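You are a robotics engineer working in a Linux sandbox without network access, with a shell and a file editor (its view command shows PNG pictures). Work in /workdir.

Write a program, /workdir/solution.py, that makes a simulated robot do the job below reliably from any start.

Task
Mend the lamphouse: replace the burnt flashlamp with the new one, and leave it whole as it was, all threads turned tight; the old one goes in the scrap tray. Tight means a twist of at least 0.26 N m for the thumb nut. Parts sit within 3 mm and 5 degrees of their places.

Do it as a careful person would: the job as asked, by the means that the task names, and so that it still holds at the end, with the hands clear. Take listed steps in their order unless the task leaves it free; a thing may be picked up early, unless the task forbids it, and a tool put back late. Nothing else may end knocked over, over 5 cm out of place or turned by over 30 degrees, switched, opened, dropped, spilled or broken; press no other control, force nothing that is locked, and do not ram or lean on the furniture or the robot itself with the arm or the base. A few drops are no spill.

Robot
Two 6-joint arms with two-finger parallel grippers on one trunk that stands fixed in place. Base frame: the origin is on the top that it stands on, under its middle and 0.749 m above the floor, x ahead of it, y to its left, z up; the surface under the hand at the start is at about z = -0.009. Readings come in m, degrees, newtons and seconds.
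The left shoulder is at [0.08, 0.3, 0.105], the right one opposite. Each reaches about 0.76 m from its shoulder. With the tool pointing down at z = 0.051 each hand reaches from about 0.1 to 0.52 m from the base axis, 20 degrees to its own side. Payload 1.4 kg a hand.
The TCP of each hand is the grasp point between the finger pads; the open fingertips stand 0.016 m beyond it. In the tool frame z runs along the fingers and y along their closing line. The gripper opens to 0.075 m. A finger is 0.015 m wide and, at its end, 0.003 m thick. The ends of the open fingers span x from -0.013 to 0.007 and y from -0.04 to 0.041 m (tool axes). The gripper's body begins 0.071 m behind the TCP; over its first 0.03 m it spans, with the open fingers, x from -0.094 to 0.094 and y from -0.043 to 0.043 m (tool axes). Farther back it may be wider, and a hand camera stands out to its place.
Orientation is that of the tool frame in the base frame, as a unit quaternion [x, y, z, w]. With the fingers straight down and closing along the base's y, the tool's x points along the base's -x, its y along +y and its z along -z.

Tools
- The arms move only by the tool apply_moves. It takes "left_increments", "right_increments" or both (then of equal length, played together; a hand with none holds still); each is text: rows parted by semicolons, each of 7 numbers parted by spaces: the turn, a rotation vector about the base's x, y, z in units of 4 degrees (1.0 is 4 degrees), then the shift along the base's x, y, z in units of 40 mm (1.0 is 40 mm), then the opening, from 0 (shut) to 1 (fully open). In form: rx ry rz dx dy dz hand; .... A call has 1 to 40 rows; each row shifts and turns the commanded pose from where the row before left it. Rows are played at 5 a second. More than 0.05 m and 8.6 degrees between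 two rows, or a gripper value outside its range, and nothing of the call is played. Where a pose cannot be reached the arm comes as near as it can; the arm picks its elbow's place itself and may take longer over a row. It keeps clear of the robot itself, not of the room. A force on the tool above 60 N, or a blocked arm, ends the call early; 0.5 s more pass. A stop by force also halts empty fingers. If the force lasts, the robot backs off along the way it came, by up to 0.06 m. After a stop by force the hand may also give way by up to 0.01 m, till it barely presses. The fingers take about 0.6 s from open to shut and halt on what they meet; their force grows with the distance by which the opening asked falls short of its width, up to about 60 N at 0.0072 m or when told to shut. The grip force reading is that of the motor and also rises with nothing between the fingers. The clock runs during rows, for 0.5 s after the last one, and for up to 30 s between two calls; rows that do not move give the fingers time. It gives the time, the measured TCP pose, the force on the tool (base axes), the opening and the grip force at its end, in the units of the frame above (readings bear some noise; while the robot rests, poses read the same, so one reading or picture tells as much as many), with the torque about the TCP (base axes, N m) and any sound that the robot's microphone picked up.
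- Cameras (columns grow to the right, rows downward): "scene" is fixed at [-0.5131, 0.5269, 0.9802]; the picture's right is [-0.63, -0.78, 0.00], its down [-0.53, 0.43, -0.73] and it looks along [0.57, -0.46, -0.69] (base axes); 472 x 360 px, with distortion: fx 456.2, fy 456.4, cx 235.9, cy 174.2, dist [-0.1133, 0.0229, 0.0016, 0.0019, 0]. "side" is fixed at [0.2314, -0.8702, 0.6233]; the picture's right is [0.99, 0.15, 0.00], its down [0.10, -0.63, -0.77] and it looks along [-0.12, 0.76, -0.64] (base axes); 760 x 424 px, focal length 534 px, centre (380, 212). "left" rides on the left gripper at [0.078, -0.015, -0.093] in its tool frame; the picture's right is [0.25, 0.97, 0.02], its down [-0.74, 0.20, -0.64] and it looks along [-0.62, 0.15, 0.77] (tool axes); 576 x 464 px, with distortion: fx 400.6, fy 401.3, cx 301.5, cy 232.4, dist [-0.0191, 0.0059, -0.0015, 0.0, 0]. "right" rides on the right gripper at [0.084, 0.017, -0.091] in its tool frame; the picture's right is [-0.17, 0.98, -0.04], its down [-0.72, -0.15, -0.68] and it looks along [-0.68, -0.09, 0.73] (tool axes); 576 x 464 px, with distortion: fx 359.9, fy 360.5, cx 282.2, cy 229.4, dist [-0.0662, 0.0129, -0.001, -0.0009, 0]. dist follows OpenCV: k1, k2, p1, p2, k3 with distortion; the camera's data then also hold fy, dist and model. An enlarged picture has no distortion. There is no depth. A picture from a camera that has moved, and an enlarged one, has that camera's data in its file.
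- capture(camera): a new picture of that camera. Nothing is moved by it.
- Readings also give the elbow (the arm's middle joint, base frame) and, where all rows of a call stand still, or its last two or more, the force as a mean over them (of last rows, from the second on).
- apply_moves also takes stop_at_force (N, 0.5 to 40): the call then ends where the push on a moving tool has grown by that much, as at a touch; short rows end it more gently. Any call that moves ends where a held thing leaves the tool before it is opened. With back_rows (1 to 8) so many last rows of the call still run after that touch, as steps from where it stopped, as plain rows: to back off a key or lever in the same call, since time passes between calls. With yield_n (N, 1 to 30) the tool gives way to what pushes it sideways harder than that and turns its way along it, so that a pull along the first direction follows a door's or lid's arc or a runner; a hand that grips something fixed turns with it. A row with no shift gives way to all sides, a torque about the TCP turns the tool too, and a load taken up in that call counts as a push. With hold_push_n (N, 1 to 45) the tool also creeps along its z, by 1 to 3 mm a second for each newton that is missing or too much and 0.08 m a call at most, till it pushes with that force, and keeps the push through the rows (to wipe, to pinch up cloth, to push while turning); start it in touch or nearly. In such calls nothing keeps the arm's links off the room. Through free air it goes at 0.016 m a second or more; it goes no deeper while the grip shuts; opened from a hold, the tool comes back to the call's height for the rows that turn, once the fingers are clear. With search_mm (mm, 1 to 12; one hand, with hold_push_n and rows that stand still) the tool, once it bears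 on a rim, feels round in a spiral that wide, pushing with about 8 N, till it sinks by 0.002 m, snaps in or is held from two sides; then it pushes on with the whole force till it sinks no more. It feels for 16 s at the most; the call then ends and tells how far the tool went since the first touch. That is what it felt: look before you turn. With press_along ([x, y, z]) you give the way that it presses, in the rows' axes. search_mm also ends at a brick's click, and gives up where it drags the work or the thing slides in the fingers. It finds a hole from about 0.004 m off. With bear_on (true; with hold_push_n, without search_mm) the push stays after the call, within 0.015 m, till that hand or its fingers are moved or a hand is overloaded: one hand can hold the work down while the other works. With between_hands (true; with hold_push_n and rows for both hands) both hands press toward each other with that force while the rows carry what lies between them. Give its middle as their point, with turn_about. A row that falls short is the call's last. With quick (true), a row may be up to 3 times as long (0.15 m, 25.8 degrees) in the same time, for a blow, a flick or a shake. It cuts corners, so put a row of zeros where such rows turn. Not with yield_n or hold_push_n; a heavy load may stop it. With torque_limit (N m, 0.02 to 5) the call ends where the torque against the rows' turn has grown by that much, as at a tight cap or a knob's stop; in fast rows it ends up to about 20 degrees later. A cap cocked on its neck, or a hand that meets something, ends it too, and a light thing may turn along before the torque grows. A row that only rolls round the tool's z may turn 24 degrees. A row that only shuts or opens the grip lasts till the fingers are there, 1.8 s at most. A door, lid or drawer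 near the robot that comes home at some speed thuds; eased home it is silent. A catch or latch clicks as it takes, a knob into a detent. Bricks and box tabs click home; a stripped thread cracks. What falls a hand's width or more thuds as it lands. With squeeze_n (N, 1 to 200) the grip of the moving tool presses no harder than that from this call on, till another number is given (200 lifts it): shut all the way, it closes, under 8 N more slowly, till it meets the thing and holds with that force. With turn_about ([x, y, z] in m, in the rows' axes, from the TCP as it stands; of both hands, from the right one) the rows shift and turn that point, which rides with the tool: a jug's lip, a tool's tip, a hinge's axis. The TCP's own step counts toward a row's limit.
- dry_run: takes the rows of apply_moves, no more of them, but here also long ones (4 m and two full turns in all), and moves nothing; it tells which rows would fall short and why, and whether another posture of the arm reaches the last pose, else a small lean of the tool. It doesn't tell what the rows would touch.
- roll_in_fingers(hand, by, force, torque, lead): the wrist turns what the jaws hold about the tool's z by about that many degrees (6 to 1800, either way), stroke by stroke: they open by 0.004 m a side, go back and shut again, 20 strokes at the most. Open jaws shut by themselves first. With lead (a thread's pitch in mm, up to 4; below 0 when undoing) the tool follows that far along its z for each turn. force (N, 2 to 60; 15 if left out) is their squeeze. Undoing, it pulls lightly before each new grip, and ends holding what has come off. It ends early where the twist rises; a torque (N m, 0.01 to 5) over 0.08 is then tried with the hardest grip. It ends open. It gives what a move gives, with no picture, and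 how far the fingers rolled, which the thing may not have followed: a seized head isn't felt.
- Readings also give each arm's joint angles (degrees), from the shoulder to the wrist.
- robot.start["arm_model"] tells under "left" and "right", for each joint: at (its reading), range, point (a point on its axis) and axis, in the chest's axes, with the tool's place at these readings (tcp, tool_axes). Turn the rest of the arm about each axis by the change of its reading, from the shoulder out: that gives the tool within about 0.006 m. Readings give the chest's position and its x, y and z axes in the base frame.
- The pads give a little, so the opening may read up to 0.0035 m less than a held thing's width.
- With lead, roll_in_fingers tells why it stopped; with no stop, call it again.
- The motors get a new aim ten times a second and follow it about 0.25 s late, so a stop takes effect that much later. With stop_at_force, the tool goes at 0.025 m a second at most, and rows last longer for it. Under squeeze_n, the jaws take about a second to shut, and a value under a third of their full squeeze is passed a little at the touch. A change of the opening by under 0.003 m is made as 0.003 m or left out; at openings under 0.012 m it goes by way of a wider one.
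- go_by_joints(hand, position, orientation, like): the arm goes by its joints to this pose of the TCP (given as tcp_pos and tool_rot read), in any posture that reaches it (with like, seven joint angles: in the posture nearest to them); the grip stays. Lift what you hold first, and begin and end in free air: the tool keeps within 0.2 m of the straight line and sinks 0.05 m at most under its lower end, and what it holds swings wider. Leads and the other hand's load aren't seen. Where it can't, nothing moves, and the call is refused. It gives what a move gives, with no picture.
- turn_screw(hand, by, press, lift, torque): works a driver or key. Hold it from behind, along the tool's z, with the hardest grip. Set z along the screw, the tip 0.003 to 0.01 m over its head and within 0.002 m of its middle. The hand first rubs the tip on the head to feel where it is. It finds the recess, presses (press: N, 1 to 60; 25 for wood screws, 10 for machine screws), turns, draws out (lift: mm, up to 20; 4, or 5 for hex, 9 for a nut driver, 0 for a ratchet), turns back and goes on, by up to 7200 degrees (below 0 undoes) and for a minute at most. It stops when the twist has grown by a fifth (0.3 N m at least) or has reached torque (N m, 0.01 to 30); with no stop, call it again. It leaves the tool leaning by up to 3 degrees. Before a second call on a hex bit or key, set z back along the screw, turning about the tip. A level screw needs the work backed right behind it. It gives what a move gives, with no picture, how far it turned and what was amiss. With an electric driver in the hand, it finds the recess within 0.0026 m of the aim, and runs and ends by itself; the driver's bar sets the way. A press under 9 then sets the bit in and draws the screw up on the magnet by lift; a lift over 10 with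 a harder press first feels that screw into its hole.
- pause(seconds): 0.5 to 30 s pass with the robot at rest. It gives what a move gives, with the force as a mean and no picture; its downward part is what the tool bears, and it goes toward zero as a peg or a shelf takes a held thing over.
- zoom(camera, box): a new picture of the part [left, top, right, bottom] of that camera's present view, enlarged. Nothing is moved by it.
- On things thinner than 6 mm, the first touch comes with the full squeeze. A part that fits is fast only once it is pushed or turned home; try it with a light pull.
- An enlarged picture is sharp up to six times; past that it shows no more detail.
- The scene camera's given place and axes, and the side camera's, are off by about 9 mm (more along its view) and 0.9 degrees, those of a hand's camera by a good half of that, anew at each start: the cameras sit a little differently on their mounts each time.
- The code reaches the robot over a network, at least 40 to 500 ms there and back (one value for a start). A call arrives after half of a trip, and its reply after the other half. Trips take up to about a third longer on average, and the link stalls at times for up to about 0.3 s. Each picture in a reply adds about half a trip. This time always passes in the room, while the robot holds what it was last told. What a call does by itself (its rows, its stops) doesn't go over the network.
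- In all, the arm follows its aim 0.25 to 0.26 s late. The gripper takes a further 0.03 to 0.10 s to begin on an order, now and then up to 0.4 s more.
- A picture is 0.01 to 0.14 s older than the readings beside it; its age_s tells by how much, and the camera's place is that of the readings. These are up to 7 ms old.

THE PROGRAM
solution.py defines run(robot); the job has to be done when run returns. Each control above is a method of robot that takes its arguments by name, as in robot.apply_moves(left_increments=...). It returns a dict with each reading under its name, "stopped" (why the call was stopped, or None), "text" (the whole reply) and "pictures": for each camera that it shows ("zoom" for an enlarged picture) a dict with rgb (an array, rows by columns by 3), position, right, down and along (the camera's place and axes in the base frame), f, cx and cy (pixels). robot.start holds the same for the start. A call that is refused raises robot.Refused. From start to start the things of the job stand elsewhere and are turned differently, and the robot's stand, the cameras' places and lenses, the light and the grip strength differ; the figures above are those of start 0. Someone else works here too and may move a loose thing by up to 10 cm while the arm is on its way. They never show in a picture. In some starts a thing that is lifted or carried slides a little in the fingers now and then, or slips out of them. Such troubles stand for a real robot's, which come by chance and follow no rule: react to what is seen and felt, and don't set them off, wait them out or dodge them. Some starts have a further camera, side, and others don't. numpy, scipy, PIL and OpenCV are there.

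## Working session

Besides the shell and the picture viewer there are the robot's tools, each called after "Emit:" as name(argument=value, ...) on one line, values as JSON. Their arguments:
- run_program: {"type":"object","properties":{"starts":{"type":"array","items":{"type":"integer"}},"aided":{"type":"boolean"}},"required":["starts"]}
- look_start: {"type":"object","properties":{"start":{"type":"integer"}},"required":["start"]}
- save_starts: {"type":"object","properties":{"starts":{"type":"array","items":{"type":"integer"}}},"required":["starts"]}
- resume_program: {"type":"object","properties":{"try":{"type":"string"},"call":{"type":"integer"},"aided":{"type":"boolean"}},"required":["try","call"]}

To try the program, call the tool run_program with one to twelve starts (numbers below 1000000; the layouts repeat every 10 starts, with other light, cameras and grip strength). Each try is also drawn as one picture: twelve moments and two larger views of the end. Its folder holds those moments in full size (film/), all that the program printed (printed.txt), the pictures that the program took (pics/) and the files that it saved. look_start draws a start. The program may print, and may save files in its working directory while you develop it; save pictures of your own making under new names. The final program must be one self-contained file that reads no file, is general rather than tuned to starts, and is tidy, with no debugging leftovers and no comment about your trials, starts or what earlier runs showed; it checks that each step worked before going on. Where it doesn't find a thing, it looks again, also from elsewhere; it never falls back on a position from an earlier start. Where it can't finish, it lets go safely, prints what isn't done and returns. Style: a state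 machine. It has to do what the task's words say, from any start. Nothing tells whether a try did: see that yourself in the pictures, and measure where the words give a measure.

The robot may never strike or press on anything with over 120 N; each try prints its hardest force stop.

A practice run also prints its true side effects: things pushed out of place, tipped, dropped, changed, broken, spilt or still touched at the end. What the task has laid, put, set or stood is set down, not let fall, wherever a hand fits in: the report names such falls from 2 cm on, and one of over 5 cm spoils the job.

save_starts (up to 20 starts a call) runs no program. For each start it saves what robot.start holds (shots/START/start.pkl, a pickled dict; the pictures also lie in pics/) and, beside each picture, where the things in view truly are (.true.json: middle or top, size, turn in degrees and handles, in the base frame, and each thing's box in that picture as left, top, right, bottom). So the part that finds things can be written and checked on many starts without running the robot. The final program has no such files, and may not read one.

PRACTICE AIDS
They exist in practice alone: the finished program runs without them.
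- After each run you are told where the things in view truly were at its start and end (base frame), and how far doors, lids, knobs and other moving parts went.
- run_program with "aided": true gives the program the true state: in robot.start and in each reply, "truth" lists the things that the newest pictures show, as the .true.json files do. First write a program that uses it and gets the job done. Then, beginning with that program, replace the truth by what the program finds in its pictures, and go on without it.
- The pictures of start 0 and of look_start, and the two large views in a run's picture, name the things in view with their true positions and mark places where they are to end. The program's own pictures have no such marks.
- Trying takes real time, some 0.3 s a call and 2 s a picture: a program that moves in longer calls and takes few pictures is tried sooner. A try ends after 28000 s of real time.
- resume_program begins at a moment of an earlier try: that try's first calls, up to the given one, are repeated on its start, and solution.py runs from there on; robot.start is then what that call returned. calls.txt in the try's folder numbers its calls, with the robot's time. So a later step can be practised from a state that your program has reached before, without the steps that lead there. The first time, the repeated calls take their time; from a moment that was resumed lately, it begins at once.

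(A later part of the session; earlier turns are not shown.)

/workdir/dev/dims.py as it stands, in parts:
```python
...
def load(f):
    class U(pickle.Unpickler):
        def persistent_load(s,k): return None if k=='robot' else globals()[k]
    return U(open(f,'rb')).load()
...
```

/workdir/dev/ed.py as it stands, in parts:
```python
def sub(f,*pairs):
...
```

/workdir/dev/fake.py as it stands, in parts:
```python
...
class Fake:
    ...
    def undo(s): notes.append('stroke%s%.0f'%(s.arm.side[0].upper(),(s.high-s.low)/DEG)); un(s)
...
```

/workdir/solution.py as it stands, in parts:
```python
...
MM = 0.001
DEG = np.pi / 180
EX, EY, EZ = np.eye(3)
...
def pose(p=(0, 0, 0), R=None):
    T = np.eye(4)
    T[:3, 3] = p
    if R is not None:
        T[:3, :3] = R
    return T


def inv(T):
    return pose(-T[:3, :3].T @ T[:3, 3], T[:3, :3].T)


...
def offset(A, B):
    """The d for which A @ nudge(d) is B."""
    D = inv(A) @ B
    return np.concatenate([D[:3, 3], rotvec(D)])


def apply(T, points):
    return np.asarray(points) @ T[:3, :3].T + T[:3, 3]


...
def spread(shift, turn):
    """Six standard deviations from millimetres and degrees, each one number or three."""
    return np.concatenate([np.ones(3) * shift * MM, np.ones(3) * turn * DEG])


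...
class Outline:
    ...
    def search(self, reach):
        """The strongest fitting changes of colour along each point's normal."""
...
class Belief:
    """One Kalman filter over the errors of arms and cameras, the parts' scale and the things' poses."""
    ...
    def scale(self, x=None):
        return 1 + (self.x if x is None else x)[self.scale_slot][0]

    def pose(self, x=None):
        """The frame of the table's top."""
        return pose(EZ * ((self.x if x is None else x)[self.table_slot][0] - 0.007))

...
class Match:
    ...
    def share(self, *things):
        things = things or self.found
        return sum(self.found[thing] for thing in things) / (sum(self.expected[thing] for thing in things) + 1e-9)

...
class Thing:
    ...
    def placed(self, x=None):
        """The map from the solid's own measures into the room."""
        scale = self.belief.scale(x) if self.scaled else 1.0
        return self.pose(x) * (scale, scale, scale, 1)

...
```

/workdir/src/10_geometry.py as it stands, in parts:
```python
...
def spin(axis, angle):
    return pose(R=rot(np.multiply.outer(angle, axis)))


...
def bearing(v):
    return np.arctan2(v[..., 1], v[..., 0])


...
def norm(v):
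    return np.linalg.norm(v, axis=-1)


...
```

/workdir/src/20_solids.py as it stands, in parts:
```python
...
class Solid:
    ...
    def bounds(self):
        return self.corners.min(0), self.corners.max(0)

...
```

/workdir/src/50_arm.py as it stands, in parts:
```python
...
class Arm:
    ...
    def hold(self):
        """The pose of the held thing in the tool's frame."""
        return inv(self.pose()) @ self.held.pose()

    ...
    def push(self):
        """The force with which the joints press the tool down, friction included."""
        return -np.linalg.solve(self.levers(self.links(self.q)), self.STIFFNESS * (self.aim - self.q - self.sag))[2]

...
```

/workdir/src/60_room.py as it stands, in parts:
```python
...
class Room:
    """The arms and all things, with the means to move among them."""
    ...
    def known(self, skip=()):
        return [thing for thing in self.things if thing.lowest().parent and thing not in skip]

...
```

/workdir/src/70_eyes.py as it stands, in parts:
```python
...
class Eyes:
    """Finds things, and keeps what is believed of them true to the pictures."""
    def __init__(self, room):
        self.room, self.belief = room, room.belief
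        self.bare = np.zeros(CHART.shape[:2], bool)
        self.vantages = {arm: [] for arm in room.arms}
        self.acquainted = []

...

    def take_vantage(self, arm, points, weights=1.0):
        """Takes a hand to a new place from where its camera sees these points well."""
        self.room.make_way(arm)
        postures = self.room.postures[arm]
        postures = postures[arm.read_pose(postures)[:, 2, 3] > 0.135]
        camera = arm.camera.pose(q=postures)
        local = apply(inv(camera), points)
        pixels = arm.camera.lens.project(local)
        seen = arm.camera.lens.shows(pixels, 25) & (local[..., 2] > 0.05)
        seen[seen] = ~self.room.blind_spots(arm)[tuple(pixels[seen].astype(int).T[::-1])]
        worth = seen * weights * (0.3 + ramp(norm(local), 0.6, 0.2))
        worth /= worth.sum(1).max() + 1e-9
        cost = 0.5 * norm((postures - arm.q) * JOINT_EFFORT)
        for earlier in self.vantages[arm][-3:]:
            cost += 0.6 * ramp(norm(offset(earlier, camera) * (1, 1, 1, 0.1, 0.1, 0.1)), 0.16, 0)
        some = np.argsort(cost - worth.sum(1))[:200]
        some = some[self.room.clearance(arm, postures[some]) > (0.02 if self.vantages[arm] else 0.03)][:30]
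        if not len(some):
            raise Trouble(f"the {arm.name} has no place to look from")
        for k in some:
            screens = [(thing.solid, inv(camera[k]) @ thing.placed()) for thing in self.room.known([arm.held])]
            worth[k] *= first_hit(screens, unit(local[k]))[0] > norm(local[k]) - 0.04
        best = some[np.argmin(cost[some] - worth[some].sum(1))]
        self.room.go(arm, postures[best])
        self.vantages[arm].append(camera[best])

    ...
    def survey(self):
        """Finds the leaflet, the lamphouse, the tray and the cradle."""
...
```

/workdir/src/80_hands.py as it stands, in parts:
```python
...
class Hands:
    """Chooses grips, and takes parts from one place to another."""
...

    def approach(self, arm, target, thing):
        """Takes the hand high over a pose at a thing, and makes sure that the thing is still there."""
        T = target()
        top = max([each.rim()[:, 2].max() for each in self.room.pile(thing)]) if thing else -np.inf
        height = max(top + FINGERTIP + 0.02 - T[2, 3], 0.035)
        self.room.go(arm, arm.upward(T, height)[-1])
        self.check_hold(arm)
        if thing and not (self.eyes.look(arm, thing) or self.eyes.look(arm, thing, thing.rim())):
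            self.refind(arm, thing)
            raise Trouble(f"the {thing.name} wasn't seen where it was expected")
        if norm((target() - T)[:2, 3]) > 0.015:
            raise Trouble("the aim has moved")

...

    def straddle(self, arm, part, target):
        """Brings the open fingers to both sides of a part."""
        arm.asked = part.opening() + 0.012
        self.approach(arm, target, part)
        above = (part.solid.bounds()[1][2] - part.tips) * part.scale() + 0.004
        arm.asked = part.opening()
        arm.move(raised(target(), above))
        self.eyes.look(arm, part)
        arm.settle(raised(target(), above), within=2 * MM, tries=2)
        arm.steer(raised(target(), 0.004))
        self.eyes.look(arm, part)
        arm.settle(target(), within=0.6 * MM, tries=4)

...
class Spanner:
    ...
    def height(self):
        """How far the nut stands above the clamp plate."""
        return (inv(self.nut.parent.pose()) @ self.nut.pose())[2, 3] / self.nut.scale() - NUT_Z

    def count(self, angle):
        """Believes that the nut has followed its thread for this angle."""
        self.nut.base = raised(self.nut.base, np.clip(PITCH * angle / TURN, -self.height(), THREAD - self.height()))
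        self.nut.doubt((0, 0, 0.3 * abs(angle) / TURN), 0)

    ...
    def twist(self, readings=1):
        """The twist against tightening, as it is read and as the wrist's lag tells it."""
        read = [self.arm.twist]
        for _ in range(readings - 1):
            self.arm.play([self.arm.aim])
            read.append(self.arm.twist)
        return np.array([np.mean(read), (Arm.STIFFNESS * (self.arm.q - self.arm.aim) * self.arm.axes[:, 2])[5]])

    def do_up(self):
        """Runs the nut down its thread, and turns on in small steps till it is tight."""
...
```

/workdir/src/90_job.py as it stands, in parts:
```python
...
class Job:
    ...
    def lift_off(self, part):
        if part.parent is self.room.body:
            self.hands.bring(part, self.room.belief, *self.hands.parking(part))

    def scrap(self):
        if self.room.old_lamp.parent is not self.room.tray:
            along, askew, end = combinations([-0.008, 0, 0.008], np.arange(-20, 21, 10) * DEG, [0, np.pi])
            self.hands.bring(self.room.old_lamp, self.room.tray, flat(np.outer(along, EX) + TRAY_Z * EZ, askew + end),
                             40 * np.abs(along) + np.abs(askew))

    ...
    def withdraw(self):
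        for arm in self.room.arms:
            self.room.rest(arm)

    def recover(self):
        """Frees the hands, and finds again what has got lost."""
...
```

```bash
cd /workdir && cat src/90_job.py dev/hooks.py dev/fake.py dev/build.py dev/ed.py dev/off.py dev/viz.py dev/exp.py
```

```text
# ----------------------------------------------------------------------------- the job

class Job:
    """The state machine. A state does one step, checks it and names the next state."""

    TRIES = 5

    def __init__(self, robot):
        self.robot = robot
        self.room = room = Room(robot)
        self.eyes = Eyes(room)
        self.hands = Hands(room, self.eyes)
        first, second = room.nuts
        self.states = {
            "find the things": self.survey,
            "undo the first thumb nut": lambda: self.undo(first),
            "undo the second thumb nut": lambda: self.undo(second),
            "lift off the clamp plate": lambda: self.lift_off(room.plate),
            "lift off the reflector hood": lambda: self.lift_off(room.hood),
            "lay the burnt flashlamp in the scrap tray": self.scrap,
            "fit the new flashlamp": lambda: self.fit(room.new_lamp),
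            "fit the reflector hood": lambda: self.fit(room.hood),
            "fit the clamp plate": lambda: self.fit(room.plate),
            "do up the first thumb nut": lambda: self.do_up(first),
            "do up the second thumb nut": lambda: self.do_up(second),
            "try the first thumb nut again": lambda: self.do_up(first),
            "take the hands away": self.withdraw,
        }

    def survey(self):
        room = self.room
        for part in (room.old_lamp, room.hood, room.plate):
            part.put(room.body, part.seat, IN_SEAT)
        for nut in room.nuts:
            nut.put(room.body, raised(nut.seat, 0.0004 - THREAD), spread((0.1, 0.1, 0.8), 0.2))
        room.new_lamp.put(room.cradle, pose(CRADLE_Z * EZ), spread((1.5, 0.7, 0.3), (0.2, 0.2, 0.8)))
        self.eyes.survey()
        for part in (room.plate, room.hood):
            self.hands.book(part)

    def undo(self, nut):
        if nut.parent is self.room.body:
            spanner = Spanner(self.hands, nut)
            spanner.undo()
            self.hands.set_aside(spanner.arm)

    def lift_off(self, part):
        if part.parent is self.room.body:
            self.hands.bring(part, self.room.belief, *self.hands.parking(part))

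    def scrap(self):
        if self.room.old_lamp.parent is not self.room.tray:
            along, askew, end = combinations([-0.008, 0, 0.008], np.arange(-20, 21, 10) * DEG, [0, np.pi])
            self.hands.bring(self.room.old_lamp, self.room.tray, flat(np.outer(along, EX) + TRAY_Z * EZ, askew + end),
                             40 * np.abs(along) + np.abs(askew))

    def seated(self, part):
        """Whether a part is believed to lie in its place, which for a nut is anywhere on its thread."""
        if part.parent is not self.room.body:
            return False
        miss = np.abs(offset(self.room.body.spot(part.seat @ part.turns), part.pose())).min(0)
        if part in self.room.nuts:
            return (miss < spread((2, 2, 7.5), (5, 5, 180))).all()
        return (miss < spread(2.2, (180 if part is self.room.new_lamp else 3, 1.5, 2))).all()

    def fit(self, part):
        if not self.seated(part):
            costs = np.array([0, 3]) if part in (self.room.hood, self.room.plate) else 0
            self.hands.bring(part, self.room.body, part.seat @ part.turns, costs)
        if not self.seated(part):
            raise Trouble(f"the {part.name} doesn't sit right")

    def do_up(self, nut):
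        self.fit(nut)
        spanner = Spanner(self.hands, nut)
        spanner.do_up()
        nut.doubt((0, 0, 1), 0)
        if not self.eyes.look(spanner.arm, nut) or spanner.height() > 0.0015:
            raise Trouble(f"the {nut.name} doesn't bear on the clamp plate")

    def withdraw(self):
        for arm in self.room.arms:
            self.room.rest(arm)

    def recover(self):
        """Frees the hands, and finds again what has got lost."""
        for arm in self.room.arms:
            part = arm.held
            if part and not self.hands.holding(arm, part):
                arm.held = None
                part.put(*part.taken_from, spread(4, 4))
            self.hands.back_off(arm)
            if arm.held:
                self.hands.set_aside(arm)
            elif part:
                self.hands.refind(arm, part)
        for thing in self.room.things:
            if thing.parent is None and thing.mark:
                self.eyes.find(thing)

    def run(self):
        names = list(self.states)
        state, failures = 0, 0
        while state < len(names):
            try:
                if failures:
                    self.recover()
                self.states[names[state]]()
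                state, failures = state + 1, 0
            except (Trouble, self.robot.Refused) as trouble:
                print(f"While trying to {names[state]}: {trouble}.")
                failures += 1
                if failures == self.TRIES:
                    print("Not done: " + "; ".join(names[state:]) + ".")
                    return
        print("The lamphouse is mended.")


def run(robot):
    Job(robot).run()
# ---- dev hooks
import pickle as _pk, time as _tm, os as _os, zlib as _zl, base64 as _b64
np.set_printoptions(precision=2,suppress=True,linewidth=200)
LOG=[]; DBG=open('dbg.txt','w'); NCALL=[0]; T0=_tm.time()
def dbg(*a):
    print(f'[{NCALL[0]}]',*a,file=DBG,flush=True)
class Rec:
    def __init__(s,robot):
        s.r=robot; s.start=robot.start; s.Refused=robot.Refused; s.last=dict(robot.start); LOG.append(('start',{},dict(robot.start)))
    def __getattr__(s,name):
        if name.startswith('__'): raise AttributeError(name)
        def f(**kw):
            try: r=getattr(s.r,name)(**kw)
            except s.Refused as e:
                NCALL[0]+=1; dbg('REFUSED',name,e); LOG.append((name,kw,{'refused':str(e)})); raise
            NCALL[0]+=1; LOG.append((name,kw,r)); s.last.update(r)
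            odd={k:v for k,v in r.items() if not k.startswith(('left_','right_','chest','truth','text','pictures','time_s','taken')) and v and 'joints allow' not in k}
            if odd: dbg(name,str(odd)[:230])
            return r
        return f
def dump(): _pk.dump(LOG,open('log.pkl','wb')); dbg('real s',int(_tm.time()-T0))
def truth(robot,name): return [t for t in robot.last.get('truth',[]) if t['name']==name]
_match=Belief.match
def _m(self,picture,camera,things,screens):
    m=_match(self,picture,camera,things,screens)
    im=np.clip(picture.rgb,0,255).astype(np.uint8).copy()
    for o in m.lines:
        if not o.count or m.x is None: continue
        for p,v in zip(o.pixels,o.support(np.zeros(o.count),o.blur)):
            cv2.circle(im,tuple(int(round(x*8)) for x in p),6,(0,255,0) if v>0.2 else (255,0,255),-1,cv2.LINE_AA,3)
    tag=' '.join(f'{t.name}={m.share(t):.2f}/{m.expected[t]:.0f}' for t in things)
    d=np.zeros(6) if m.x is None else offset(inv(things[0].pose())@camera.pose()@pose((0,0,.13)),inv(things[0].pose(m.x))@camera.pose(m.x)@pose((0,0,.13)))/spread(1,1)
    dbg(f'  fit {camera.name} {m.share():.2f} z={m.surprise:.1f} d={np.linalg.norm(d[:3]):.1f}mm/{np.linalg.norm(d[3:]):.1f} |',tag)
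    cv2.putText(im,f'{NCALL[0]} {tag}',(3,12),0,0.4,(255,255,0),1)
    k=0
    while _os.path.exists(f'o{NCALL[0]:04d}_{k}.jpg'): k+=1
    cv2.imwrite(f'o{NCALL[0]:04d}_{k}.jpg',im[:,:,::-1])
    return m
Belief.match=_m
def show(a,tag): dbg(tag,a.robot.last['time_s'],'lag',offset(a.read_pose(a.q),a.command)/spread(1,1),'F',a.force,'M',a.torque,'gap %.1f'%(a.gap*1000),a.grip_force,'q',(a.q/DEG).round(0))
class _P(_pk.Pickler):
    def persistent_id(s,o):
        if isinstance(o,Rec): return 'robot'
        if isinstance(o,type) and globals().get(o.__name__) is o and o.__module__==Belief.__module__: return o.__name__
def save_state(obj): _P(open(f'state{NCALL[0]}.pkl','wb')).dump(obj); dbg('SAVED')
def load_state(robot,blob):
    import io
    class U(_pk.Unpickler):
        def persistent_load(s,k): return robot if k=='robot' else globals()[k]
    return U(io.BytesIO(_zl.decompress(_b64.b64decode(blob)))).load()
# kinematic fake: no physics, eyes replaced by truth; tests planning only
from off import *
import traceback
class Fake:
    class Refused(Exception): pass
    def __init__(s,k): s.start=pickle.load(open(f'/workdir/shots/{k}/start.pkl','rb')); s.t=0; s.calls=0
    def capture(s,camera): return {'pictures':s.start['pictures']}
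    def go_by_joints(s,**k): return s.start
def layout(k,move=None,rng=None):
    L={}
    for n in ('lamphouse body','leaflet','scrap tray','lamp cradle'):
        t=next((t for t in (tru(k%10+10*j,n) for j in range(4)) if t),None)
        L[n]=flat((*t['centre'][:2],0),(wrap(t['yaw']*DEG+np.pi/2,np.pi)-np.pi/2))
        if n=='lamphouse body': sc=t['size'][0]/.23
    return L,sc
def trial(k,move=None,seed=0,verbose=True):
    rb=Fake(k); job=Job(rb); R=job.room; B=R.belief; L,sc=layout(k); B.x[R.body.size]=sc-1; B.random=np.random.default_rng(seed); rng=B.random
    stats={'minclear':1,'rows':0}; paths=[]; notes=[]
    def play(self,aims,gaps=None,**o):
        aims=self.within_limits(np.array(aims),.6*DEG); gaps=np.broadcast_to(self.asked if gaps is None else gaps,len(aims))
        T=self.read_pose(np.vstack([self.aim,aims])); d=offset(T[:-1],T[1:]); f=3 if o.get('quick') else 1
        assert norm(d[:,:3]).max()<.05*f and norm(d[:,3:]).max()<8.6*DEG*f,(norm(d[:,:3]).max(),norm(d[:,3:]).max()/DEG)
        paths.append(T[:,:3,3]); self.aim=self.q=aims[-1]; self.asked=gaps[-1]; self.gap=self.asked if self.asked else self.wide; self.solid=finger_shape(self.gap); rb.t+=.2*len(aims)+.7
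    Arm.play=play; Arm.refuses=lambda s,p:False; Arm.wide=0
    def clasp(s,arm,part): arm.wide=part.width*sc; arm.grip(0)
    Hands.clasp=clasp
    def td(arm,target): arm.move(target); return 0
    Hands.touch_down=staticmethod(td)
    Spanner.twist=lambda s,readings=1: np.array([.03,.1])+(s.height()<1e-5)*.6
    Eyes.look=lambda s,*a,**k: True
    def glance(s,arm): s.bare=R.among_things()
    Eyes.glance=glance; Eyes.measure_fingers=lambda s,a:None
    View.__init__=lambda s,*a:None
    ov=Eyes.__dict__.get('_ov',Eyes.overview); Eyes._ov=ov
    Eyes.overview=lambda s: ov(s)[:0]
    names={R.body:'lamphouse body',R.leaflet:'leaflet',R.tray:'scrap tray',R.cradle:'lamp cradle'}
    def spot(s,views,thing,wrong=()):
        thing.put(B,L[names[thing]],ANYWHERE)
        if thing is R.cradle and move:
            th=getattr(R,move); b0=th.base
            for _ in range(100):
                th.base=pose(rot(EZ*rng.uniform(0,TURN))[0]*rng.uniform(.06,.1))@b0@spin(EZ,rng.uniform(-.3,.3))
                if all(o.distance(th.rim()).min()>.015 for o in R.known(R.pile(th))) and th.base[0,3]>.1: break
            else: th.base=b0
        return True
    Eyes.spot=spot
    go=Room.__dict__.get('_go',Room.go); Room._go=go
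    rt=Room.__dict__.get('_rt',Room.route); Room._rt=rt
    def route(s,arm,goal,margin):
        t0=time.time(); p=rt(s,arm,goal,margin); c=s.clearance(arm,p).min(); stats['minclear']=min(stats['minclear'],c); stats['rows']+=len(p)
        if c<.004 or time.time()-t0>2 or len(p)>60: notes.append('route %s c=%.0f rows=%d %.1fs'%(arm.side,c*1000,len(p),time.time()-t0))
        return p
    Room.route=route
    pk=Hands.__dict__.get('_pk',Hands.pick); Hands._pk=pk
    def pick(s,arm,part,turn,hold): notes.append('%s:%s%.0f'%(part.name.split()[-1][-5:],arm.side[0].upper(),np.arcsin(hold[2,0])/DEG)); pk(s,arm,part,turn,hold)
    Hands.pick=pick
    un=Spanner.__dict__.get('_un',Spanner.undo); Spanner._un=un
    def undo(s): notes.append('stroke%s%.0f'%(s.arm.side[0].upper(),(s.high-s.low)/DEG)); un(s)
    Spanner.undo=undo
    t0=time.time(); im=np.full((325,650,3),255,np.uint8); px=lambda p:np.int32(np.stack([(.65-p[...,1])*500,(.55-p[...,0])*500],-1)); ok='ok'
    def snap():
        im[cv2.resize(job.eyes.bare[::-1,::-1].astype(np.uint8),(650,325))>0]=225
        for th in R.known([R.stand]): cv2.polylines(im,[cv2.convexHull(px(th.rim()))],True,(0,0,0))
        for a in R.arms: cv2.circle(im,tuple(px(a.base).tolist()),20,(0,0,0))
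    for name,f in job.states.items():
        try: f()
        except Trouble as e: ok='FAIL %s: %s'%(name,e); snap(); break
        if 'scrap' in name: snap()
    for p in paths: cv2.polylines(im,[px(p)],False,(255,120,120))
    cv2.putText(im,f'{k} {move}',(3,14),0,.5,(0,0,200))
    print(k,move,seed,ok,'sim %.0fs cpu %.0fs'%(rb.t,time.time()-t0),'clear %.0f'%(stats['minclear']*1000),'rows',stats['rows'],' '.join(notes),flush=True)
    return im
if __name__=='__main__':
    mv=None if sys.argv[1]=='-' else sys.argv[1]
    sheet([trial(k%40,mv,k) for k in map(int,sys.argv[2:])],3,'/workdir/view/m.png')
import sys,glob,zlib,base64,re
s=''.join(open(f).read() for f in sorted(glob.glob('/workdir/src/*.py')))
for f in sys.argv[1:]:
    if f.endswith('.pkl'): s+='\nBLOB=%r\nNCALL[0]=%s\n'%(base64.b64encode(zlib.compress(open(f,'rb').read())),re.search(r'state(\d+)',f).group(1))
    else: s+='\n'+open(f).read()
open('/workdir/solution.py','w').write(s.rstrip()+'\n'); compile(s,'solution.py','exec')
def sub(f,*pairs):
    import glob
    f=glob.glob('/workdir/src/'+f+'*')[0] if '/' not in f else f
    s=open(f).read()
    for a,b in zip(pairs[::2],pairs[1::2]):
        if isinstance(a,tuple):
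            assert s.count(a[0])==1,(f,a[0],s.count(a[0])); i=s.index(a[0]); j=s.index(a[1],i+1) if a[1] else len(s); s=s[:i]+b+s[j:]
        else:
            assert s.count(a)==1,(f,a,s.count(a)); s=s.replace(a,b)
    open(f,'w').write(s)
import sys,glob,pickle,time,json
sys.path.insert(0,'/workdir/dev')
for f in sorted(glob.glob('/workdir/src/[1-9]*.py')): exec(compile(open(f).read(),f,'exec'))
from viz import *
np.set_printoptions(precision=2,suppress=True,linewidth=200)
def tru(s,name):
    for f in glob.glob(f'/workdir/shots/{s}/pics/*.true.json'):
        ts=[t for t in json.load(open(f))['things'] if t['name']==name and t['centre'][0]<.45]
        if ts: return ts[0]
def tpose(t): return flat((*t['centre'][:2],t['foot_top_z'][0]),t['yaw']*DEG)
import cv2,numpy as np
def draw(pic,outs,k=2,crop=None,label=''):
    im=cv2.resize(np.clip(pic.rgb,0,255).astype(np.uint8),None,fx=k,fy=k,interpolation=cv2.INTER_CUBIC)
    for o in outs:
        if not o.count: continue
        s=o.support()
        for p,v in zip(o.pixels,s):
            c=(0,255,0) if v>0.2 else (255,0,255)
            cv2.circle(im,tuple(int(round(x*8)) for x in (p+0.5)*k-0.5),8,c,-1,cv2.LINE_AA,3)
    cv2.putText(im,label,(3,14),0,0.5,(255,255,0),1)
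    return im
def sheet(ims,n,f):
    h=max(i.shape[0] for i in ims);w=max(i.shape[1] for i in ims)
    S=np.zeros((h*((len(ims)+n-1)//n),w*n,3),np.uint8)
    for k,i in enumerate(ims): S[k//n*h:k//n*h+i.shape[0],k%n*w:k%n*w+i.shape[1]]=i
    cv2.imwrite(f,S[:,:,::-1])
def plot(x,y,c=None,label='',W=480,H=330,line=False):
    im=np.full((H,W,3),255,np.uint8); x=np.asarray(x,float); y=np.asarray(y,float)
    lo=np.array([x.min(),y.min()]); sp=np.array([np.ptp(x),np.ptp(y)])+1e-9
    P=lambda a,b:(int(40+(a-lo[0])/sp[0]*(W-50)),int(H-20-(b-lo[1])/sp[1]*(H-40)))
    for k in (0,1):
        st=10**np.floor(np.log10(sp[k]/3)); st*=1 if sp[k]/st<9 else 2 if sp[k]/st<18 else 5
        for v in np.arange(np.ceil(lo[k]/st)*st,lo[k]+sp[k],st):
            p=P(v,v)[k]; cv2.line(im,*(((p,0),(p,H)) if k==0 else ((0,p),(W,p))),(215,215,215)); cv2.putText(im,'%g'%round(v,6),(p,H-5) if k==0 else (0,p),0,.38,(0,0,0))
    cols=[(200,0,0),(0,140,0),(0,0,220),(200,130,0),(150,0,180),(0,160,170),(90,90,90)]
    for i in range(len(x)):
        col=cols[0 if c is None else int(c[i])%7]; cv2.circle(im,P(x[i],y[i]),2,col,-1)
        if line and i and (c is None or c[i]==c[i-1]): cv2.line(im,P(x[i-1],y[i-1]),P(x[i],y[i]),col)
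    cv2.putText(im,label,(50,13),0,.45,(0,0,0)); return im
def run(robot):
    robot=Rec(robot)
    try: exp(robot)
    finally: dump()
```

```bash
cd /workdir && ls runs/ && ls runs/010_start5 | head -20 && ls runs/010_start5/pics | head -8 && ls runs/010_start5/pics | wc -l && head -c 900 runs/010_start5/calls.txt && cat runs/010_start5/pics/$(ls runs/010_start5/pics | grep json | head -1); du -sh runs; df -h /workdir | tail -1; python3 - <<'E'
import pickle
L=pickle.load(open('/workdir/runs/010_start5/log.pkl','rb'))
print(len(L), sum('pictures' in r and len(r['pictures']) for _,_,r in L))
for n,k,r in L[1:40]:
    if n in('capture',): print(n,k,{a:(b if a!='pictures' else {c:{e:f for e,f in d.items() if e!='rgb'} for c,d in b.items()}) for a,b in r.items()}); break
for n,k,r in L[1:40]:
    if n in('apply_moves',): print(n,{a:b for a,b in r.items() if a not in('text','truth')}, 'truth' in r); break
E
```

```text
002_start2
003_start1
004_start0
004_start3
004_start5
005_start5
006_start0
006_start1
007_start5
008_start5
009_start5
010_start5
011_start5
calls.txt
dbg.txt
film
film.png
log.pkl
o0154_0.jpg
o0172_0.jpg
o0176_0.jpg
o0183_0.jpg
o0185_0.jpg
o0187_0.jpg
o0189_0.jpg
o0191_0.jpg
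o0193_0.jpg
o0200_0.jpg
o0205_0.jpg
o0211_0.jpg
o0217_0.jpg
o0223_0.jpg
o0229_0.jpg
189_left.json
189_left.png
201_side.json
201_side.png
202_zoom.json
202_zoom.png
203_scene.json
203_scene.png
132
1 0.1 s capture
2 1.9 s apply_moves
3 2.9 s apply_moves
4 2.9 s capture
5 4.4 s apply_moves
6 4.5 s capture
7 5.9 s apply_moves
8 9.5 s apply_moves
9 9.6 s capture
10 12.8 s apply_moves
11 12.9 s capture
12 16.6 s apply_moves
13 16.7 s capture
14 19.8 s apply_moves
15 19.9 s capture
16 23.8 s apply_moves
17 24.8 s apply_moves
18 25.8 s apply_moves
19 26.8 s apply_moves
20 27.8 s apply_moves
21 28.7 s apply_moves
22 28.8 s capture
23 30.3 s apply_moves
24 30.4 s capture
25 33.9 s apply_moves
26 34.0 s capture
27 37.4 s apply_moves
28 40.8 s apply_moves
29 44.2 s apply_moves
30 47.5 s apply_moves
31 50.8 s apply_moves
32 54.2 s apply_moves
33 57.4 s apply_moves
34 60.8 s apply_moves
35 60.9 s capture
36 64.1 s apply_moves
37 67.5 s apply_moves
38 70.7 s apply_moves
39 74.0 s apply_moves
40 77.2 s apply_moves
41 80.6 s apply_moves
42 83.8 s apply_moves
43 87.2 s apply_moves
44 87.3 s captur{"position": [0.1681, 0.1586, 0.1774], "right": [0.9824, 0.1658, -0.0863], "down": [0.1804, -0.7202, 0.6699], "along": [0.0489, -0.6737, -0.7374], "f": 438.6, "cx": 288.3, "cy": 242.9, "fy": 438.2, "dist": [-0.0659, 0.0328, -0.0006, -0.0003, 0], "model": "radial", "age_s": 0.017}514M	runs
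/dev/vda        252G  2.2G   80G   3% /
162 66
capture {'camera': 'left'} {'stopped': None, 'text': 'taken', 'taken': '', 'truth': [{'name': 'lamphouse body', 'centre': [0.186, 0.088, 0.034], 'size': [0.217, 0.085, 0.077], 'yaw': -91.0, 'tilt': 0, 'foot_top_z': [-0.004, 0.072]}, {'name': 'new flashlamp', 'centre': [0.187, 0.361, 0.015], 'size': [0.113, 0.011, 0.011], 'yaw': 99.0, 'tilt': 13, 'foot_top_z': [0.008, 0.021]}, {'name': 'reflector hood', 'centre': [0.186, 0.089, 0.041], 'size': [0.134, 0.032, 0.026], 'yaw': -91.0, 'tilt': 0, 'foot_top_z': [0.028, 0.054]}, {'name': 'clamp plate', 'centre': [0.405, 0.406, 0.004], 'size': [0.189, 0.042, 0.017], 'yaw': 18.0, 'tilt': 0, 'foot_top_z': [-0.004, 0.013]}, {'name': 'thumb nut', 'centre': [0.27, 0.36, 0.003], 'size': [0.026, 0.026, 0.015], 'yaw': 17.0, 'tilt': 0, 'foot_top_z': [-0.004, 0.011]}, {'name': 'thumb nut', 'centre': [0.273, 0.429, 0.003], 'size': [0.026, 0.026, 0.015], 'yaw': -67.0, 'tilt': 0, 'foot_top_z': [-0.004, 0.011]}, {'name': 'scrap', 'top': [0.206, -0.189, 0.0], 'size': [0.172, 0.089], 'yaw': -92.0}, {'name': 'leaflet', 'centre': [0.378, 0.084, 0.128], 'size': [0.42, 0.193, 0.265], 'yaw': -92.0, 'tilt': 0, 'foot_top_z': [-0.004, 0.261]}, {'name': 'scrap tray', 'centre': [0.206, -0.189, 0.01], 'size': [0.178, 0.095, 0.028], 'yaw': -92.0, 'tilt': 0, 'foot_top_z': [-0.004, 0.023]}, {'name': 'lamp cradle', 'centre': [0.187, 0.361, 0.005], 'size': [0.132, 0.045, 0.019], 'yaw': -81.0, 'tilt': 0, 'foot_top_z': [-0.004, 0.015]}, {'name': 'leaflet', 'centre': [0.579, 0.13, 0.128], 'size': [0.42, 0.193, 0.265], 'yaw': 88.0, 'tilt': 0, 'foot_top_z': [-0.004, 0.261]}, {'name': 'white tray', 'centre': [0.765, -0.458, 0.011], 'size': [0.201, 0.201, 0.03], 'yaw': 88.0, 'tilt': 0, 'foot_top_z': [-0.004, 0.026]}], 'pictures':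 {'left': {'position': array([0.1681, 0.1586, 0.1774]), 'right': array([ 0.9824,  0.1658, -0.0863]), 'down': array([ 0.1804, -0.7202,  0.6699]), 'along': array([ 0.0489, -0.6737, -0.7374]), 'f': 438.6, 'cx': 288.3, 'cy': 242.9, 'fy': 438.2, 'dist': array([-0.0659,  0.0328, -0.0006, -0.0003,  0.    ]), 'model': 'radial', 'age_s': 0.017}}}
apply_moves {'stopped': None, 'time_s': 287.8, 'left_tcp_pos': [0.1822, 0.0789, 0.1031], 'left_tool_rot': [0.725, 0.688, -0.007, 0.021], 'left_force': [-1.2, 0.6, -0.8], 'left_ft_torque': [-0.01, -0.04, -0.01], 'left_finger_gap': 0.027, 'left_grasp_force': 0.0, 'left_joint angles': [65.7, 2.0, 0.0, 107.3, 68.3, 90.1, -27.3], 'left_elbow': [0.072, 0.2732, 0.3691], 'right_tcp_pos': [0.3971, -0.2952, 0.1201], 'right_tool_rot': [0.0, 1.0, 0.003, -0.016], 'right_force': [-0.6, 0.5, -1.0], 'right_ft_torque': [0.0, 0.03, -0.02], 'right_finger_gap': 0.0749, 'right_grasp_force': 0.0, 'right_joint angles': [0.6, 26.3, 0.0, 73.5, 82.0, 89.6, 0.5], 'right_elbow': [0.1971, -0.2989, 0.3418], "left joints allow a turn about the tool's z of": [90.0, -150.0], 'chest position': [-0.0001, 0.0, 0.1052], 'chest axes': [[1.0, 0.0, 0.0], [0.0, 1.0, 0.0], [0.0, 0.0, 1.0]], 'pictures': {}} True
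```

```bash
cd /workdir && cat > dev/hooks.py <<'E'
# ---- dev hooks
import pickle as _pk, time as _tm, os as _os, zlib as _zl, base64 as _b64, traceback as _tb, functools as _ft
np.set_printoptions(precision=1,suppress=True,linewidth=200)
LOG=[]; DBG=open(_os.environ.get('DBG','dbg.txt'),'w'); NCALL=[0]; T0=_tm.time(); SIM=[0]; DEPTH=[0]; JOB=[None]; BLOB=None; STOP=None; OVERLAY=[None]
def dbg(*a):
    print(f'[{NCALL[0]} {SIM[0]:.0f}s]'+' '*DEPTH[0],*a,file=DBG,flush=True)
def _slim(r):
    r=dict(r); r.pop('text',None)
    if r.get('pictures'): r['pictures']={c:{k:v for k,v in d.items() if k!='rgb'} for c,d in r['pictures'].items()}
    return r
class Rec:
    def __init__(s,robot):
        s.r=robot; s.start=robot.start; s.Refused=robot.Refused; s.last=dict(robot.start); LOG.append(('start',{},_slim(robot.start)))
    def __getattr__(s,name):
        if name.startswith('__'): raise AttributeError(name)
        def f(**kw):
            try: r=getattr(s.r,name)(**kw)
            except s.Refused as e:
                NCALL[0]+=1; dbg('REFUSED',name,e); LOG.append((name,kw,{'refused':str(e)})); raise
            NCALL[0]+=1; LOG.append((name,kw,_slim(r))); s.last.update(r); SIM[0]=r.get('time_s',SIM[0])
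            odd={k:v for k,v in r.items() if not k.startswith(('left_','right_','chest','truth','text','pictures','time_s','taken')) and v and 'joints allow' not in k}
            if odd and not (name=='dry_run' and not any('short' in k for k in odd)): dbg('!',name,str(odd)[:230])
            return r
        return f
def dump(): _pk.dump(LOG,open('log.pkl','wb')); dbg('real s',int(_tm.time()-T0),'cpu',int(_tm.process_time()))
def truth(robot,name): return [t for t in robot.last.get('truth',[]) if t['name']==name]
def _name(a):
    if isinstance(a,Arm): return a.side[0].upper()
    if isinstance(a,Thing): return a.name.replace(' ','_')
    if isinstance(a,Belief): return 'table'
    if isinstance(a,(bool,np.bool_)): return str(a)
    if isinstance(a,(float,int,np.floating)): return '%.4g'%a
    return ''
def _trace(cls,*names,after=None):
    for n in names:
        raw=cls.__dict__[n]; fn=raw.__func__ if isinstance(raw,staticmethod) else raw
        def w(*a,_fn=fn,_n=n,**k):
            if not after: dbg(_n,*[x for x in map(_name,a) if x])
            DEPTH[0]+=1
            try: r=_fn(*a,**k)
            except Trouble as e:
                if not getattr(e,'told',0): dbg('TROUBLE',e); e.told=1
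                raise
            finally: DEPTH[0]-=1
            if after: dbg(_n,*[x for x in map(_name,a) if x],'->',_name(r),after(r,*a,**k))
            return r
        setattr(cls,n,staticmethod(w) if isinstance(raw,staticmethod) else w)
_mm=lambda d:np.round(d/spread(1,1),1)
_match=Belief.match
def _m(self,picture,camera,things,screens,within):
    m=_match(self,picture,camera,things,screens,within)
    tag=' '.join(f'{t.name.split()[-1][-5:]}={m.share(t):.2f}/{m.count(t)[1].sum():.0f}' for t in things if m.count(t)[1].sum()>0)
    d=np.zeros(6) if m.x is None else offset(inv(things[0].pose())@camera.pose()@pose((0,0,.13)),inv(things[0].pose(m.x))@camera.pose(m.x)@pose((0,0,.13)))/spread(1,1)
    dbg(f'~fit {camera.name} {m.share():.2f} z={m.surprise:.1f} d={np.linalg.norm(d[:3]):.1f}mm/{np.linalg.norm(d[3:]):.1f} |',tag)
    if OVERLAY[0]: OVERLAY[0](picture,m,tag)
    return m
Belief.match=_m
_trace(Eyes,'overview','inspect','acquaint','find','survey','take_vantage')
_trace(Eyes,'spot',after=lambda r,s,v,t,*a:(t.pose()[:3,3]/MM,round(bearing(t.pose()[:,0])/DEG)) if r else '')
_trace(Room,'go','rest')
_trace(Hands,'approach','refind','straddle','pick','lay','insert','release','back_off','place','bring','set_aside')
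_trace(Hands,'clasp',after=lambda r,s,a,p:'gap %.1f of %.1f'%(a.gap/MM,p.width*p.scale()/MM))
_trace(Hands,'adopt',after=lambda r,s,a,p,t,h:f'hold {_mm(offset(spin(EX,np.pi),a.hold()))} q {a.q/DEG}')
_trace(Hands,'draw_up',after=lambda r,s,a,*x,**k:'push %.1f'%a.push())
_trace(Hands,'touch_down',after=lambda r,a,t:f'push {a.push():.1f} off {_mm(offset(t,a.pose()))}')
_trace(Hands,'wriggle',after=lambda r,a,*x,**k:f'z {a.pose()[2,3]/MM:.1f}')
_trace(Arm,'settle',after=lambda r,a,t,**k:_mm(offset(t,a.pose())))
_trace(Spanner,'undo','do_up','regrip')
_trace(Spanner,'choose',after=lambda r,s:f'{r[0].side} {r[1]/DEG:.0f}..{r[2]/DEG:.0f}')
_trace(Spanner,'turn',after=lambda r,s,*a,**k:f'{r} angle {s.angle/DEG:.0f} height {s.height()/MM:.2f} twist {s.twist()[0]:.2f} {s.twist()[1]:.2f} gap {s.arm.gap/MM:.1f}')
class _P(_pk.Pickler):
    def persistent_id(s,o):
        if isinstance(o,Rec): return 'robot'
        if isinstance(o,np.ndarray) and o.ndim==3 and o.dtype==np.float32 and o.size>1e5: return 'nothing'
        if isinstance(o,type) and globals().get(o.__name__) is o and o.__module__==Belief.__module__: return o.__name__
def save_state(obj,name):
    with open(name,'wb') as f: _P(f).dump(obj)
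def load_state(robot,raw):
    import io
    class U(_pk.Unpickler):
        def persistent_load(s,k): return robot if k=='robot' else None if k=='nothing' else globals()[k]
    return U(io.BytesIO(raw)).load()
TRUE={'lamphouse':'lamphouse body','first thumb nut':'thumb nut','second thumb nut':'thumb nut'}
def compare(job):
    out=[]
    for t in job.room.known([job.room.stand]):
        c=apply(t.placed(),np.mean(t.solid.bounds(),0)); ts=truth(job.robot,TRUE.get(t.name,t.name))
        if ts:
            b=min(ts,key=lambda u:norm(u['centre']-c)); out.append('%s %s'%(t.name.split()[-1][-5:],np.round((c-b['centre'])/MM).astype(int))+(' tilt%d'%b['tilt'] if b['tilt'] and 'flash' not in t.name else ''))
    if out: dbg('ERR',' '.join(out))
class _Stop(BaseException): pass
_step=Job.step
def _s(self):
    if STOP is not None and self.state>=STOP: raise _Stop
    DEPTH[0]=0; compare(self); dbg('=====',self.state,self.STATES[self.state][0],'failures',self.failures,'scale %.3f'%self.room.body.scale())
    if not _os.environ.get('DBG'): save_state(self,f'state{NCALL[0]}.pkl')
    return _step(self)
Job.step=_s
def run(robot):
    robot=Rec(robot)
    try:
        JOB[0]=load_state(robot,_zl.decompress(_b64.b64decode(BLOB))) if BLOB else Job(robot)
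        JOB[0].run()
    except _Stop: pass
    except Exception: dbg(_tb.format_exc()); print(_tb.format_exc()[-700:])
    finally:
        print('sim',SIM[0],'calls',NCALL[0],'real',int(_tm.time()-T0),'cpu',int(_tm.process_time()))
        if not _os.environ.get('DBG'): dump()
E
cat > /tmp/e.py <<'E'
exec(open('/workdir/dev/ed.py').read())
sub('90',('    TRIES = 5','    def survey'),'''    TRIES = 5
    STATES = [
        ("find the things", lambda job, room: job.survey()),
        ("undo the first thumb nut", lambda job, room: job.undo(room.nuts[0])),
        ("undo the second thumb nut", lambda job, room: job.undo(room.nuts[1])),
        ("lift off the clamp plate", lambda job, room: job.lift_off(room.plate)),
        ("lift off the reflector hood", lambda job, room: job.lift_off(room.hood)),
        ("lay the burnt flashlamp in the scrap tray", lambda job, room: job.scrap()),
        ("fit the new flashlamp", lambda job, room: job.fit(room.new_lamp)),
        ("fit the reflector hood", lambda job, room: job.fit(room.hood)),
        ("fit the clamp plate", lambda job, room: job.fit(room.plate)),
        ("do up the first thumb nut", lambda job, room: job.do_up(room.nuts[0])),
        ("do up the second thumb nut", lambda job, room: job.do_up(room.nuts[1])),
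        ("try the first thumb nut again", lambda job, room: job.do_up(room.nuts[0])),
        ("take the hands away", lambda job, room: job.withdraw()),
    ]

    def __init__(self, robot):
        self.robot, self.room = robot, Room(robot)
        self.eyes = Eyes(self.room)
        self.hands = Hands(self.room, self.eyes)
        self.state, self.failures = 0, 0

''',('    def run(self):','def run(robot)'),'''    def step(self):
        name, action = self.STATES[self.state]
        try:
            if self.failures:
                self.recover()
            action(self, self.room)
            self.state, self.failures = self.state + 1, 0
        except (Trouble, self.robot.Refused) as trouble:
            print(f"While trying to {name}: {trouble}.")
            self.failures += 1

    def run(self):
        while self.state < len(self.STATES) and self.failures < self.TRIES:
            self.step()
        if self.failures:
            print("Not done: " + "; ".join(name for name, _ in self.STATES[self.state:]) + ".")
        else:
            print("The lamphouse is mended.")


''')
E
python3 /tmp/e.py; sed -i 's/for name,f in job.states.items():/for name,f in job.STATES:/; s/try: f()/try: f(job,R)/' dev/fake.py
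cat > dev/build.py <<'E'
import sys,glob,zlib,base64,re,os,shutil
s=''.join(open(f).read() for f in sorted(glob.glob('/workdir/src/*.py')))
for f in sys.argv[1:]:
    if f.endswith('.pkl'): s+='\nBLOB=%r\nNCALL[0]=%s\n'%(base64.b64encode(zlib.compress(open(f,'rb').read())),re.search(r'state(\d+)',f).group(1))
    elif '=' in f: s+='\n'+f+'\n'
    else: s+='\n'+open(f).read()
open('/workdir/solution.py','w').write(s.rstrip()+'\n'); compile(s,'solution.py','exec')
n=max(int(d[:3]) for d in os.listdir('/workdir/runs'))+1
os.makedirs('/workdir/builds',exist_ok=True); shutil.copy('/workdir/solution.py',f'/workdir/builds/{n:03d}.py'); print('built for run',n)
E
python3 dev/build.py dev/hooks.py Job.TRIES=2
```

```text
built for run 12
```

Emit:
run_program(starts=[5,1,0], aided=true)

```text
start 5: the program ran to its end; ended at 946 s after 723 calls; force stops 0; side effects: none; picture: runs/013_start5/film.png
truly, at the start (base frame, m): lamphouse body middle [0.186, 0.088, 0.034], turned -91.0 degrees; new flashlamp middle [0.187, 0.361, 0.015], turned 99.0 degrees; reflector hood middle [0.186, 0.088, 0.041], turned -91.0 degrees; clamp plate middle [0.186, 0.089, 0.063], turned -91.0 degrees; thumb nut middle [0.188, 0.169, 0.069], turned -91.0 degrees; thumb nut middle [0.185, 0.008, 0.07], turned 151.0 degrees; scrap top [0.206, -0.189, 0.0], turned -92.0 degrees; lamp cradle middle [0.187, 0.361, 0.005], turned -81.0 degrees; scrap tray middle [0.206, -0.189, 0.01], turned -92.0 degrees; leaflet middle [0.378, 0.084, 0.128], turned -92.0 degrees; leaflet middle [0.579, 0.13, 0.128], turned 88.0 degrees; white tray middle [0.765, -0.458, 0.011], turned 88.0 degrees
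truly, at the end (base frame, m): lamphouse body middle [0.185, 0.089, 0.034], turned -91.0 degrees; new flashlamp middle [0.186, 0.088, 0.041], turned -91.0 degrees; reflector hood middle [0.186, 0.088, 0.041], turned -91.0 degrees; clamp plate middle [0.186, 0.088, 0.063], turned -91.0 degrees; thumb nut middle [0.187, 0.169, 0.07], turned -163.0 degrees; thumb nut middle [0.184, 0.009, 0.07], turned -153.0 degrees; burnt flashlamp middle [0.206, -0.19, 0.006], turned -92.0 degrees; scrap top [0.206, -0.189, 0.0], turned -92.0 degrees; yellow coax plug middle [0.144, -0.561, 0.003], turned -92.0 degrees; lamp cradle middle [0.184, 0.36, 0.005], turned -81.0 degrees; yellow coax plug middle [0.142, -0.613, 0.003], turned -92.0 degrees; yellow coax lead middle [0.04, -0.583, -0.002]; scrap tray middle [0.206, -0.189, 0.01], turned -92.0 degrees; leaflet middle [0.378, 0.084, 0.128], turned -92.0 degrees
truly, parts that move: white flat box left front ear turns from 90 (shut) to 0 (open) degrees: -0 at the start, -0 to -0 on the way, -0 at the end
The lamphouse is mended.
sim 946.2 calls 723 real 1084 cpu 54

start 1: the program ran to its end; ended at 53 s after 33 calls; force stops 0; side effects: none; picture: runs/013_start1/film.png
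truly, at the start (base frame, m): lamphouse body middle [0.182, 0.236, 0.028], turned -112.0 degrees; new flashlamp middle [0.244, 0.429, 0.009], turned 28.0 degrees; reflector hood middle [0.182, 0.236, 0.035], turned -112.0 degrees; clamp plate middle [0.182, 0.236, 0.057], turned -112.0 degrees; thumb nut middle [0.211, 0.309, 0.063], turned -112.0 degrees; thumb nut middle [0.152, 0.163, 0.064], turned 12.0 degrees; scrap top [0.163, -0.085, -0.006], turned -101.0 degrees; leaflet middle [0.378, 0.164, 0.123], turned -102.0 degrees; lamp cradle middle [0.244, 0.428, 0.0], turned -152.0 degrees; leaflet middle [0.584, 0.177, 0.123], turned 78.0 degrees; white tray middle [0.669, -0.435, 0.004], turned 78.0 degrees; scrap tray middle [0.163, -0.085, 0.004], turned -101.0 degrees; grating case middle [0.742, -0.183, 0.004], turned 161.0 degrees; white flat box left front ear middle [0.69, -0.039, -0.008], turned to -0.0 degrees (shut 90.0, open 0.0)
truly, at the end (base frame, m): lamphouse body middle [0.182, 0.236, 0.028], turned -112.0 degrees; new flashlamp middle [0.244, 0.429, 0.009], turned 28.0 degrees; reflector hood middle [0.182, 0.236, 0.035], turned -112.0 degrees; clamp plate middle [0.182, 0.236, 0.057], turned -112.0 degrees; thumb nut middle [0.211, 0.309, 0.063], turned -112.0 degrees; thumb nut middle [0.152, 0.163, 0.064], turned 12.0 degrees; scrap top [0.163, -0.085, -0.006], turned -101.0 degrees; scrap tray middle [0.163, -0.085, 0.004], turned -101.0 degrees; lamp cradle middle [0.244, 0.428, 0.0], turned -152.0 degrees; leaflet middle [0.378, 0.164, 0.123], turned -102.0 degrees; yellow coax lead middle [-0.067, -0.437, -0.007]
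truly, parts that move: white flat box left front ear turns from 90 (shut) to 0 (open) degrees: -0 at the start, -0 to -0 on the way, -0 at the end; white flat box inner wall turns from 90 (shut) to 0 (open) degrees: 0 at the start, 0 to 0 on the way, 0 at the end
((np.ptp(pixels, axis=0) + 30) / size).max(), 1 / 6, 0.9)
                                ~~~~~~^^^^^^^^^^^^^^^^
    return _methods._ptp(a, axis=axis, out=out, **kwargs)
           ~~~~~~~~~~~~~^^^^^^^^^^^^^^^^^^^^^^^^^^^^^^^^^
    umr_maximum(a, axis, None, out, keepdims),
    ~~~~~~~~~~~^^^^^^^^^^^^^^^^^^^^^^^^^^^^^^
ValueError: zero-size array to reduction operation maximum which has no identity

sim 52.9 calls 33 real 47 cpu 7

start 0: the program ran to its end; ended at 947 s after 722 calls; force stops 0; side effects: none; picture: runs/013_start0/film.png
truly, at the start (base frame, m): lamphouse body middle [0.197, -0.145, 0.033], turned -71.0 degrees; new flashlamp middle [0.114, 0.125, 0.012], turned 58.0 degrees; reflector hood middle [0.197, -0.145, 0.04], turned -71.0 degrees; clamp plate middle [0.197, -0.145, 0.064], turned -71.0 degrees; thumb nut middle [0.169, -0.062, 0.073], turned 103.0 degrees; thumb nut middle [0.226, -0.227, 0.072], turned -31.0 degrees; scrap top [0.269, -0.371, -0.005], turned -78.0 degrees; scrap tray middle [0.269, -0.371, 0.005], turned -78.0 degrees; leaflet middle [0.379, -0.069, 0.124], turned -81.0 degrees; leaflet middle [0.567, 0.015, 0.124], turned 99.0 degrees; lamp cradle middle [0.114, 0.125, 0.001], turned -122.0 degrees; white flat box left lid wing middle [0.705, 0.168, -0.007], turned to 0.0 degrees (shut 90.0, open 0.0); cage parts tray middle [0.528, 0.611, 0.008], turned -81.0 degrees; white flat box lid flap middle [0.782, 0.275, -0.007],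 turned to 0.0 degrees (shut 90.0, open 0.0); white flat box lid middle [0.796, 0.179, -0.007], turned to 0.0 degrees (shut 90.0, open 0.0)
truly, at the end (base frame, m): lamphouse body middle [0.196, -0.145, 0.033], turned -72.0 degrees; new flashlamp middle [0.196, -0.145, 0.04], turned 108.0 degrees; reflector hood middle [0.196, -0.144, 0.04], turned -72.0 degrees; clamp plate middle [0.196, -0.144, 0.064], turned -72.0 degrees; thumb nut middle [0.169, -0.062, 0.071], turned 124.0 degrees; thumb nut middle [0.223, -0.228, 0.071], turned 145.0 degrees; burnt flashlamp middle [0.262, -0.372, 0.001], turned 102.0 degrees; scrap top [0.268, -0.371, -0.005], turned -78.0 degrees; scrap tray middle [0.268, -0.371, 0.005], turned -78.0 degrees; yellow coax plug middle [0.273, -0.747, -0.002], turned -81.0 degrees; yellow coax lead middle [0.174, -0.788, -0.006]; lamp cradle middle [0.114, 0.125, 0.001], turned -122.0 degrees; yellow coax plug middle [0.281, -0.798, -0.002], turned -81.0 degrees; cage parts tray middle [0.528, 0.611, 0.008], turned -81.0 degrees
truly, parts that move: white flat box left lid wing turns from 90 (shut) to 0 (open) degrees: 0 at the start, 0 to 0 on the way, 0 at the end; white flat box lid flap turns from 90 (shut) to 0 (open) degrees: 0 at the start, 0 to 0 on the way, 0 at the end; white flat box lid turns from 90 (shut) to 0 (open) degrees: 0 at the start, 0 to 0 on the way, 0 at the end; white flat box left front ear turns from 90 (shut) to 0 (open) degrees: -0 at the start, -0 to -0 on the way, -0 at the end; white flat box left side turns from 90 (shut) to 0 (open) degrees: -0 at the start, -0 to -0 on the way, -0 at the end
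The lamphouse is mended.
sim 946.7 calls 722 real 1074 cpu 51
```

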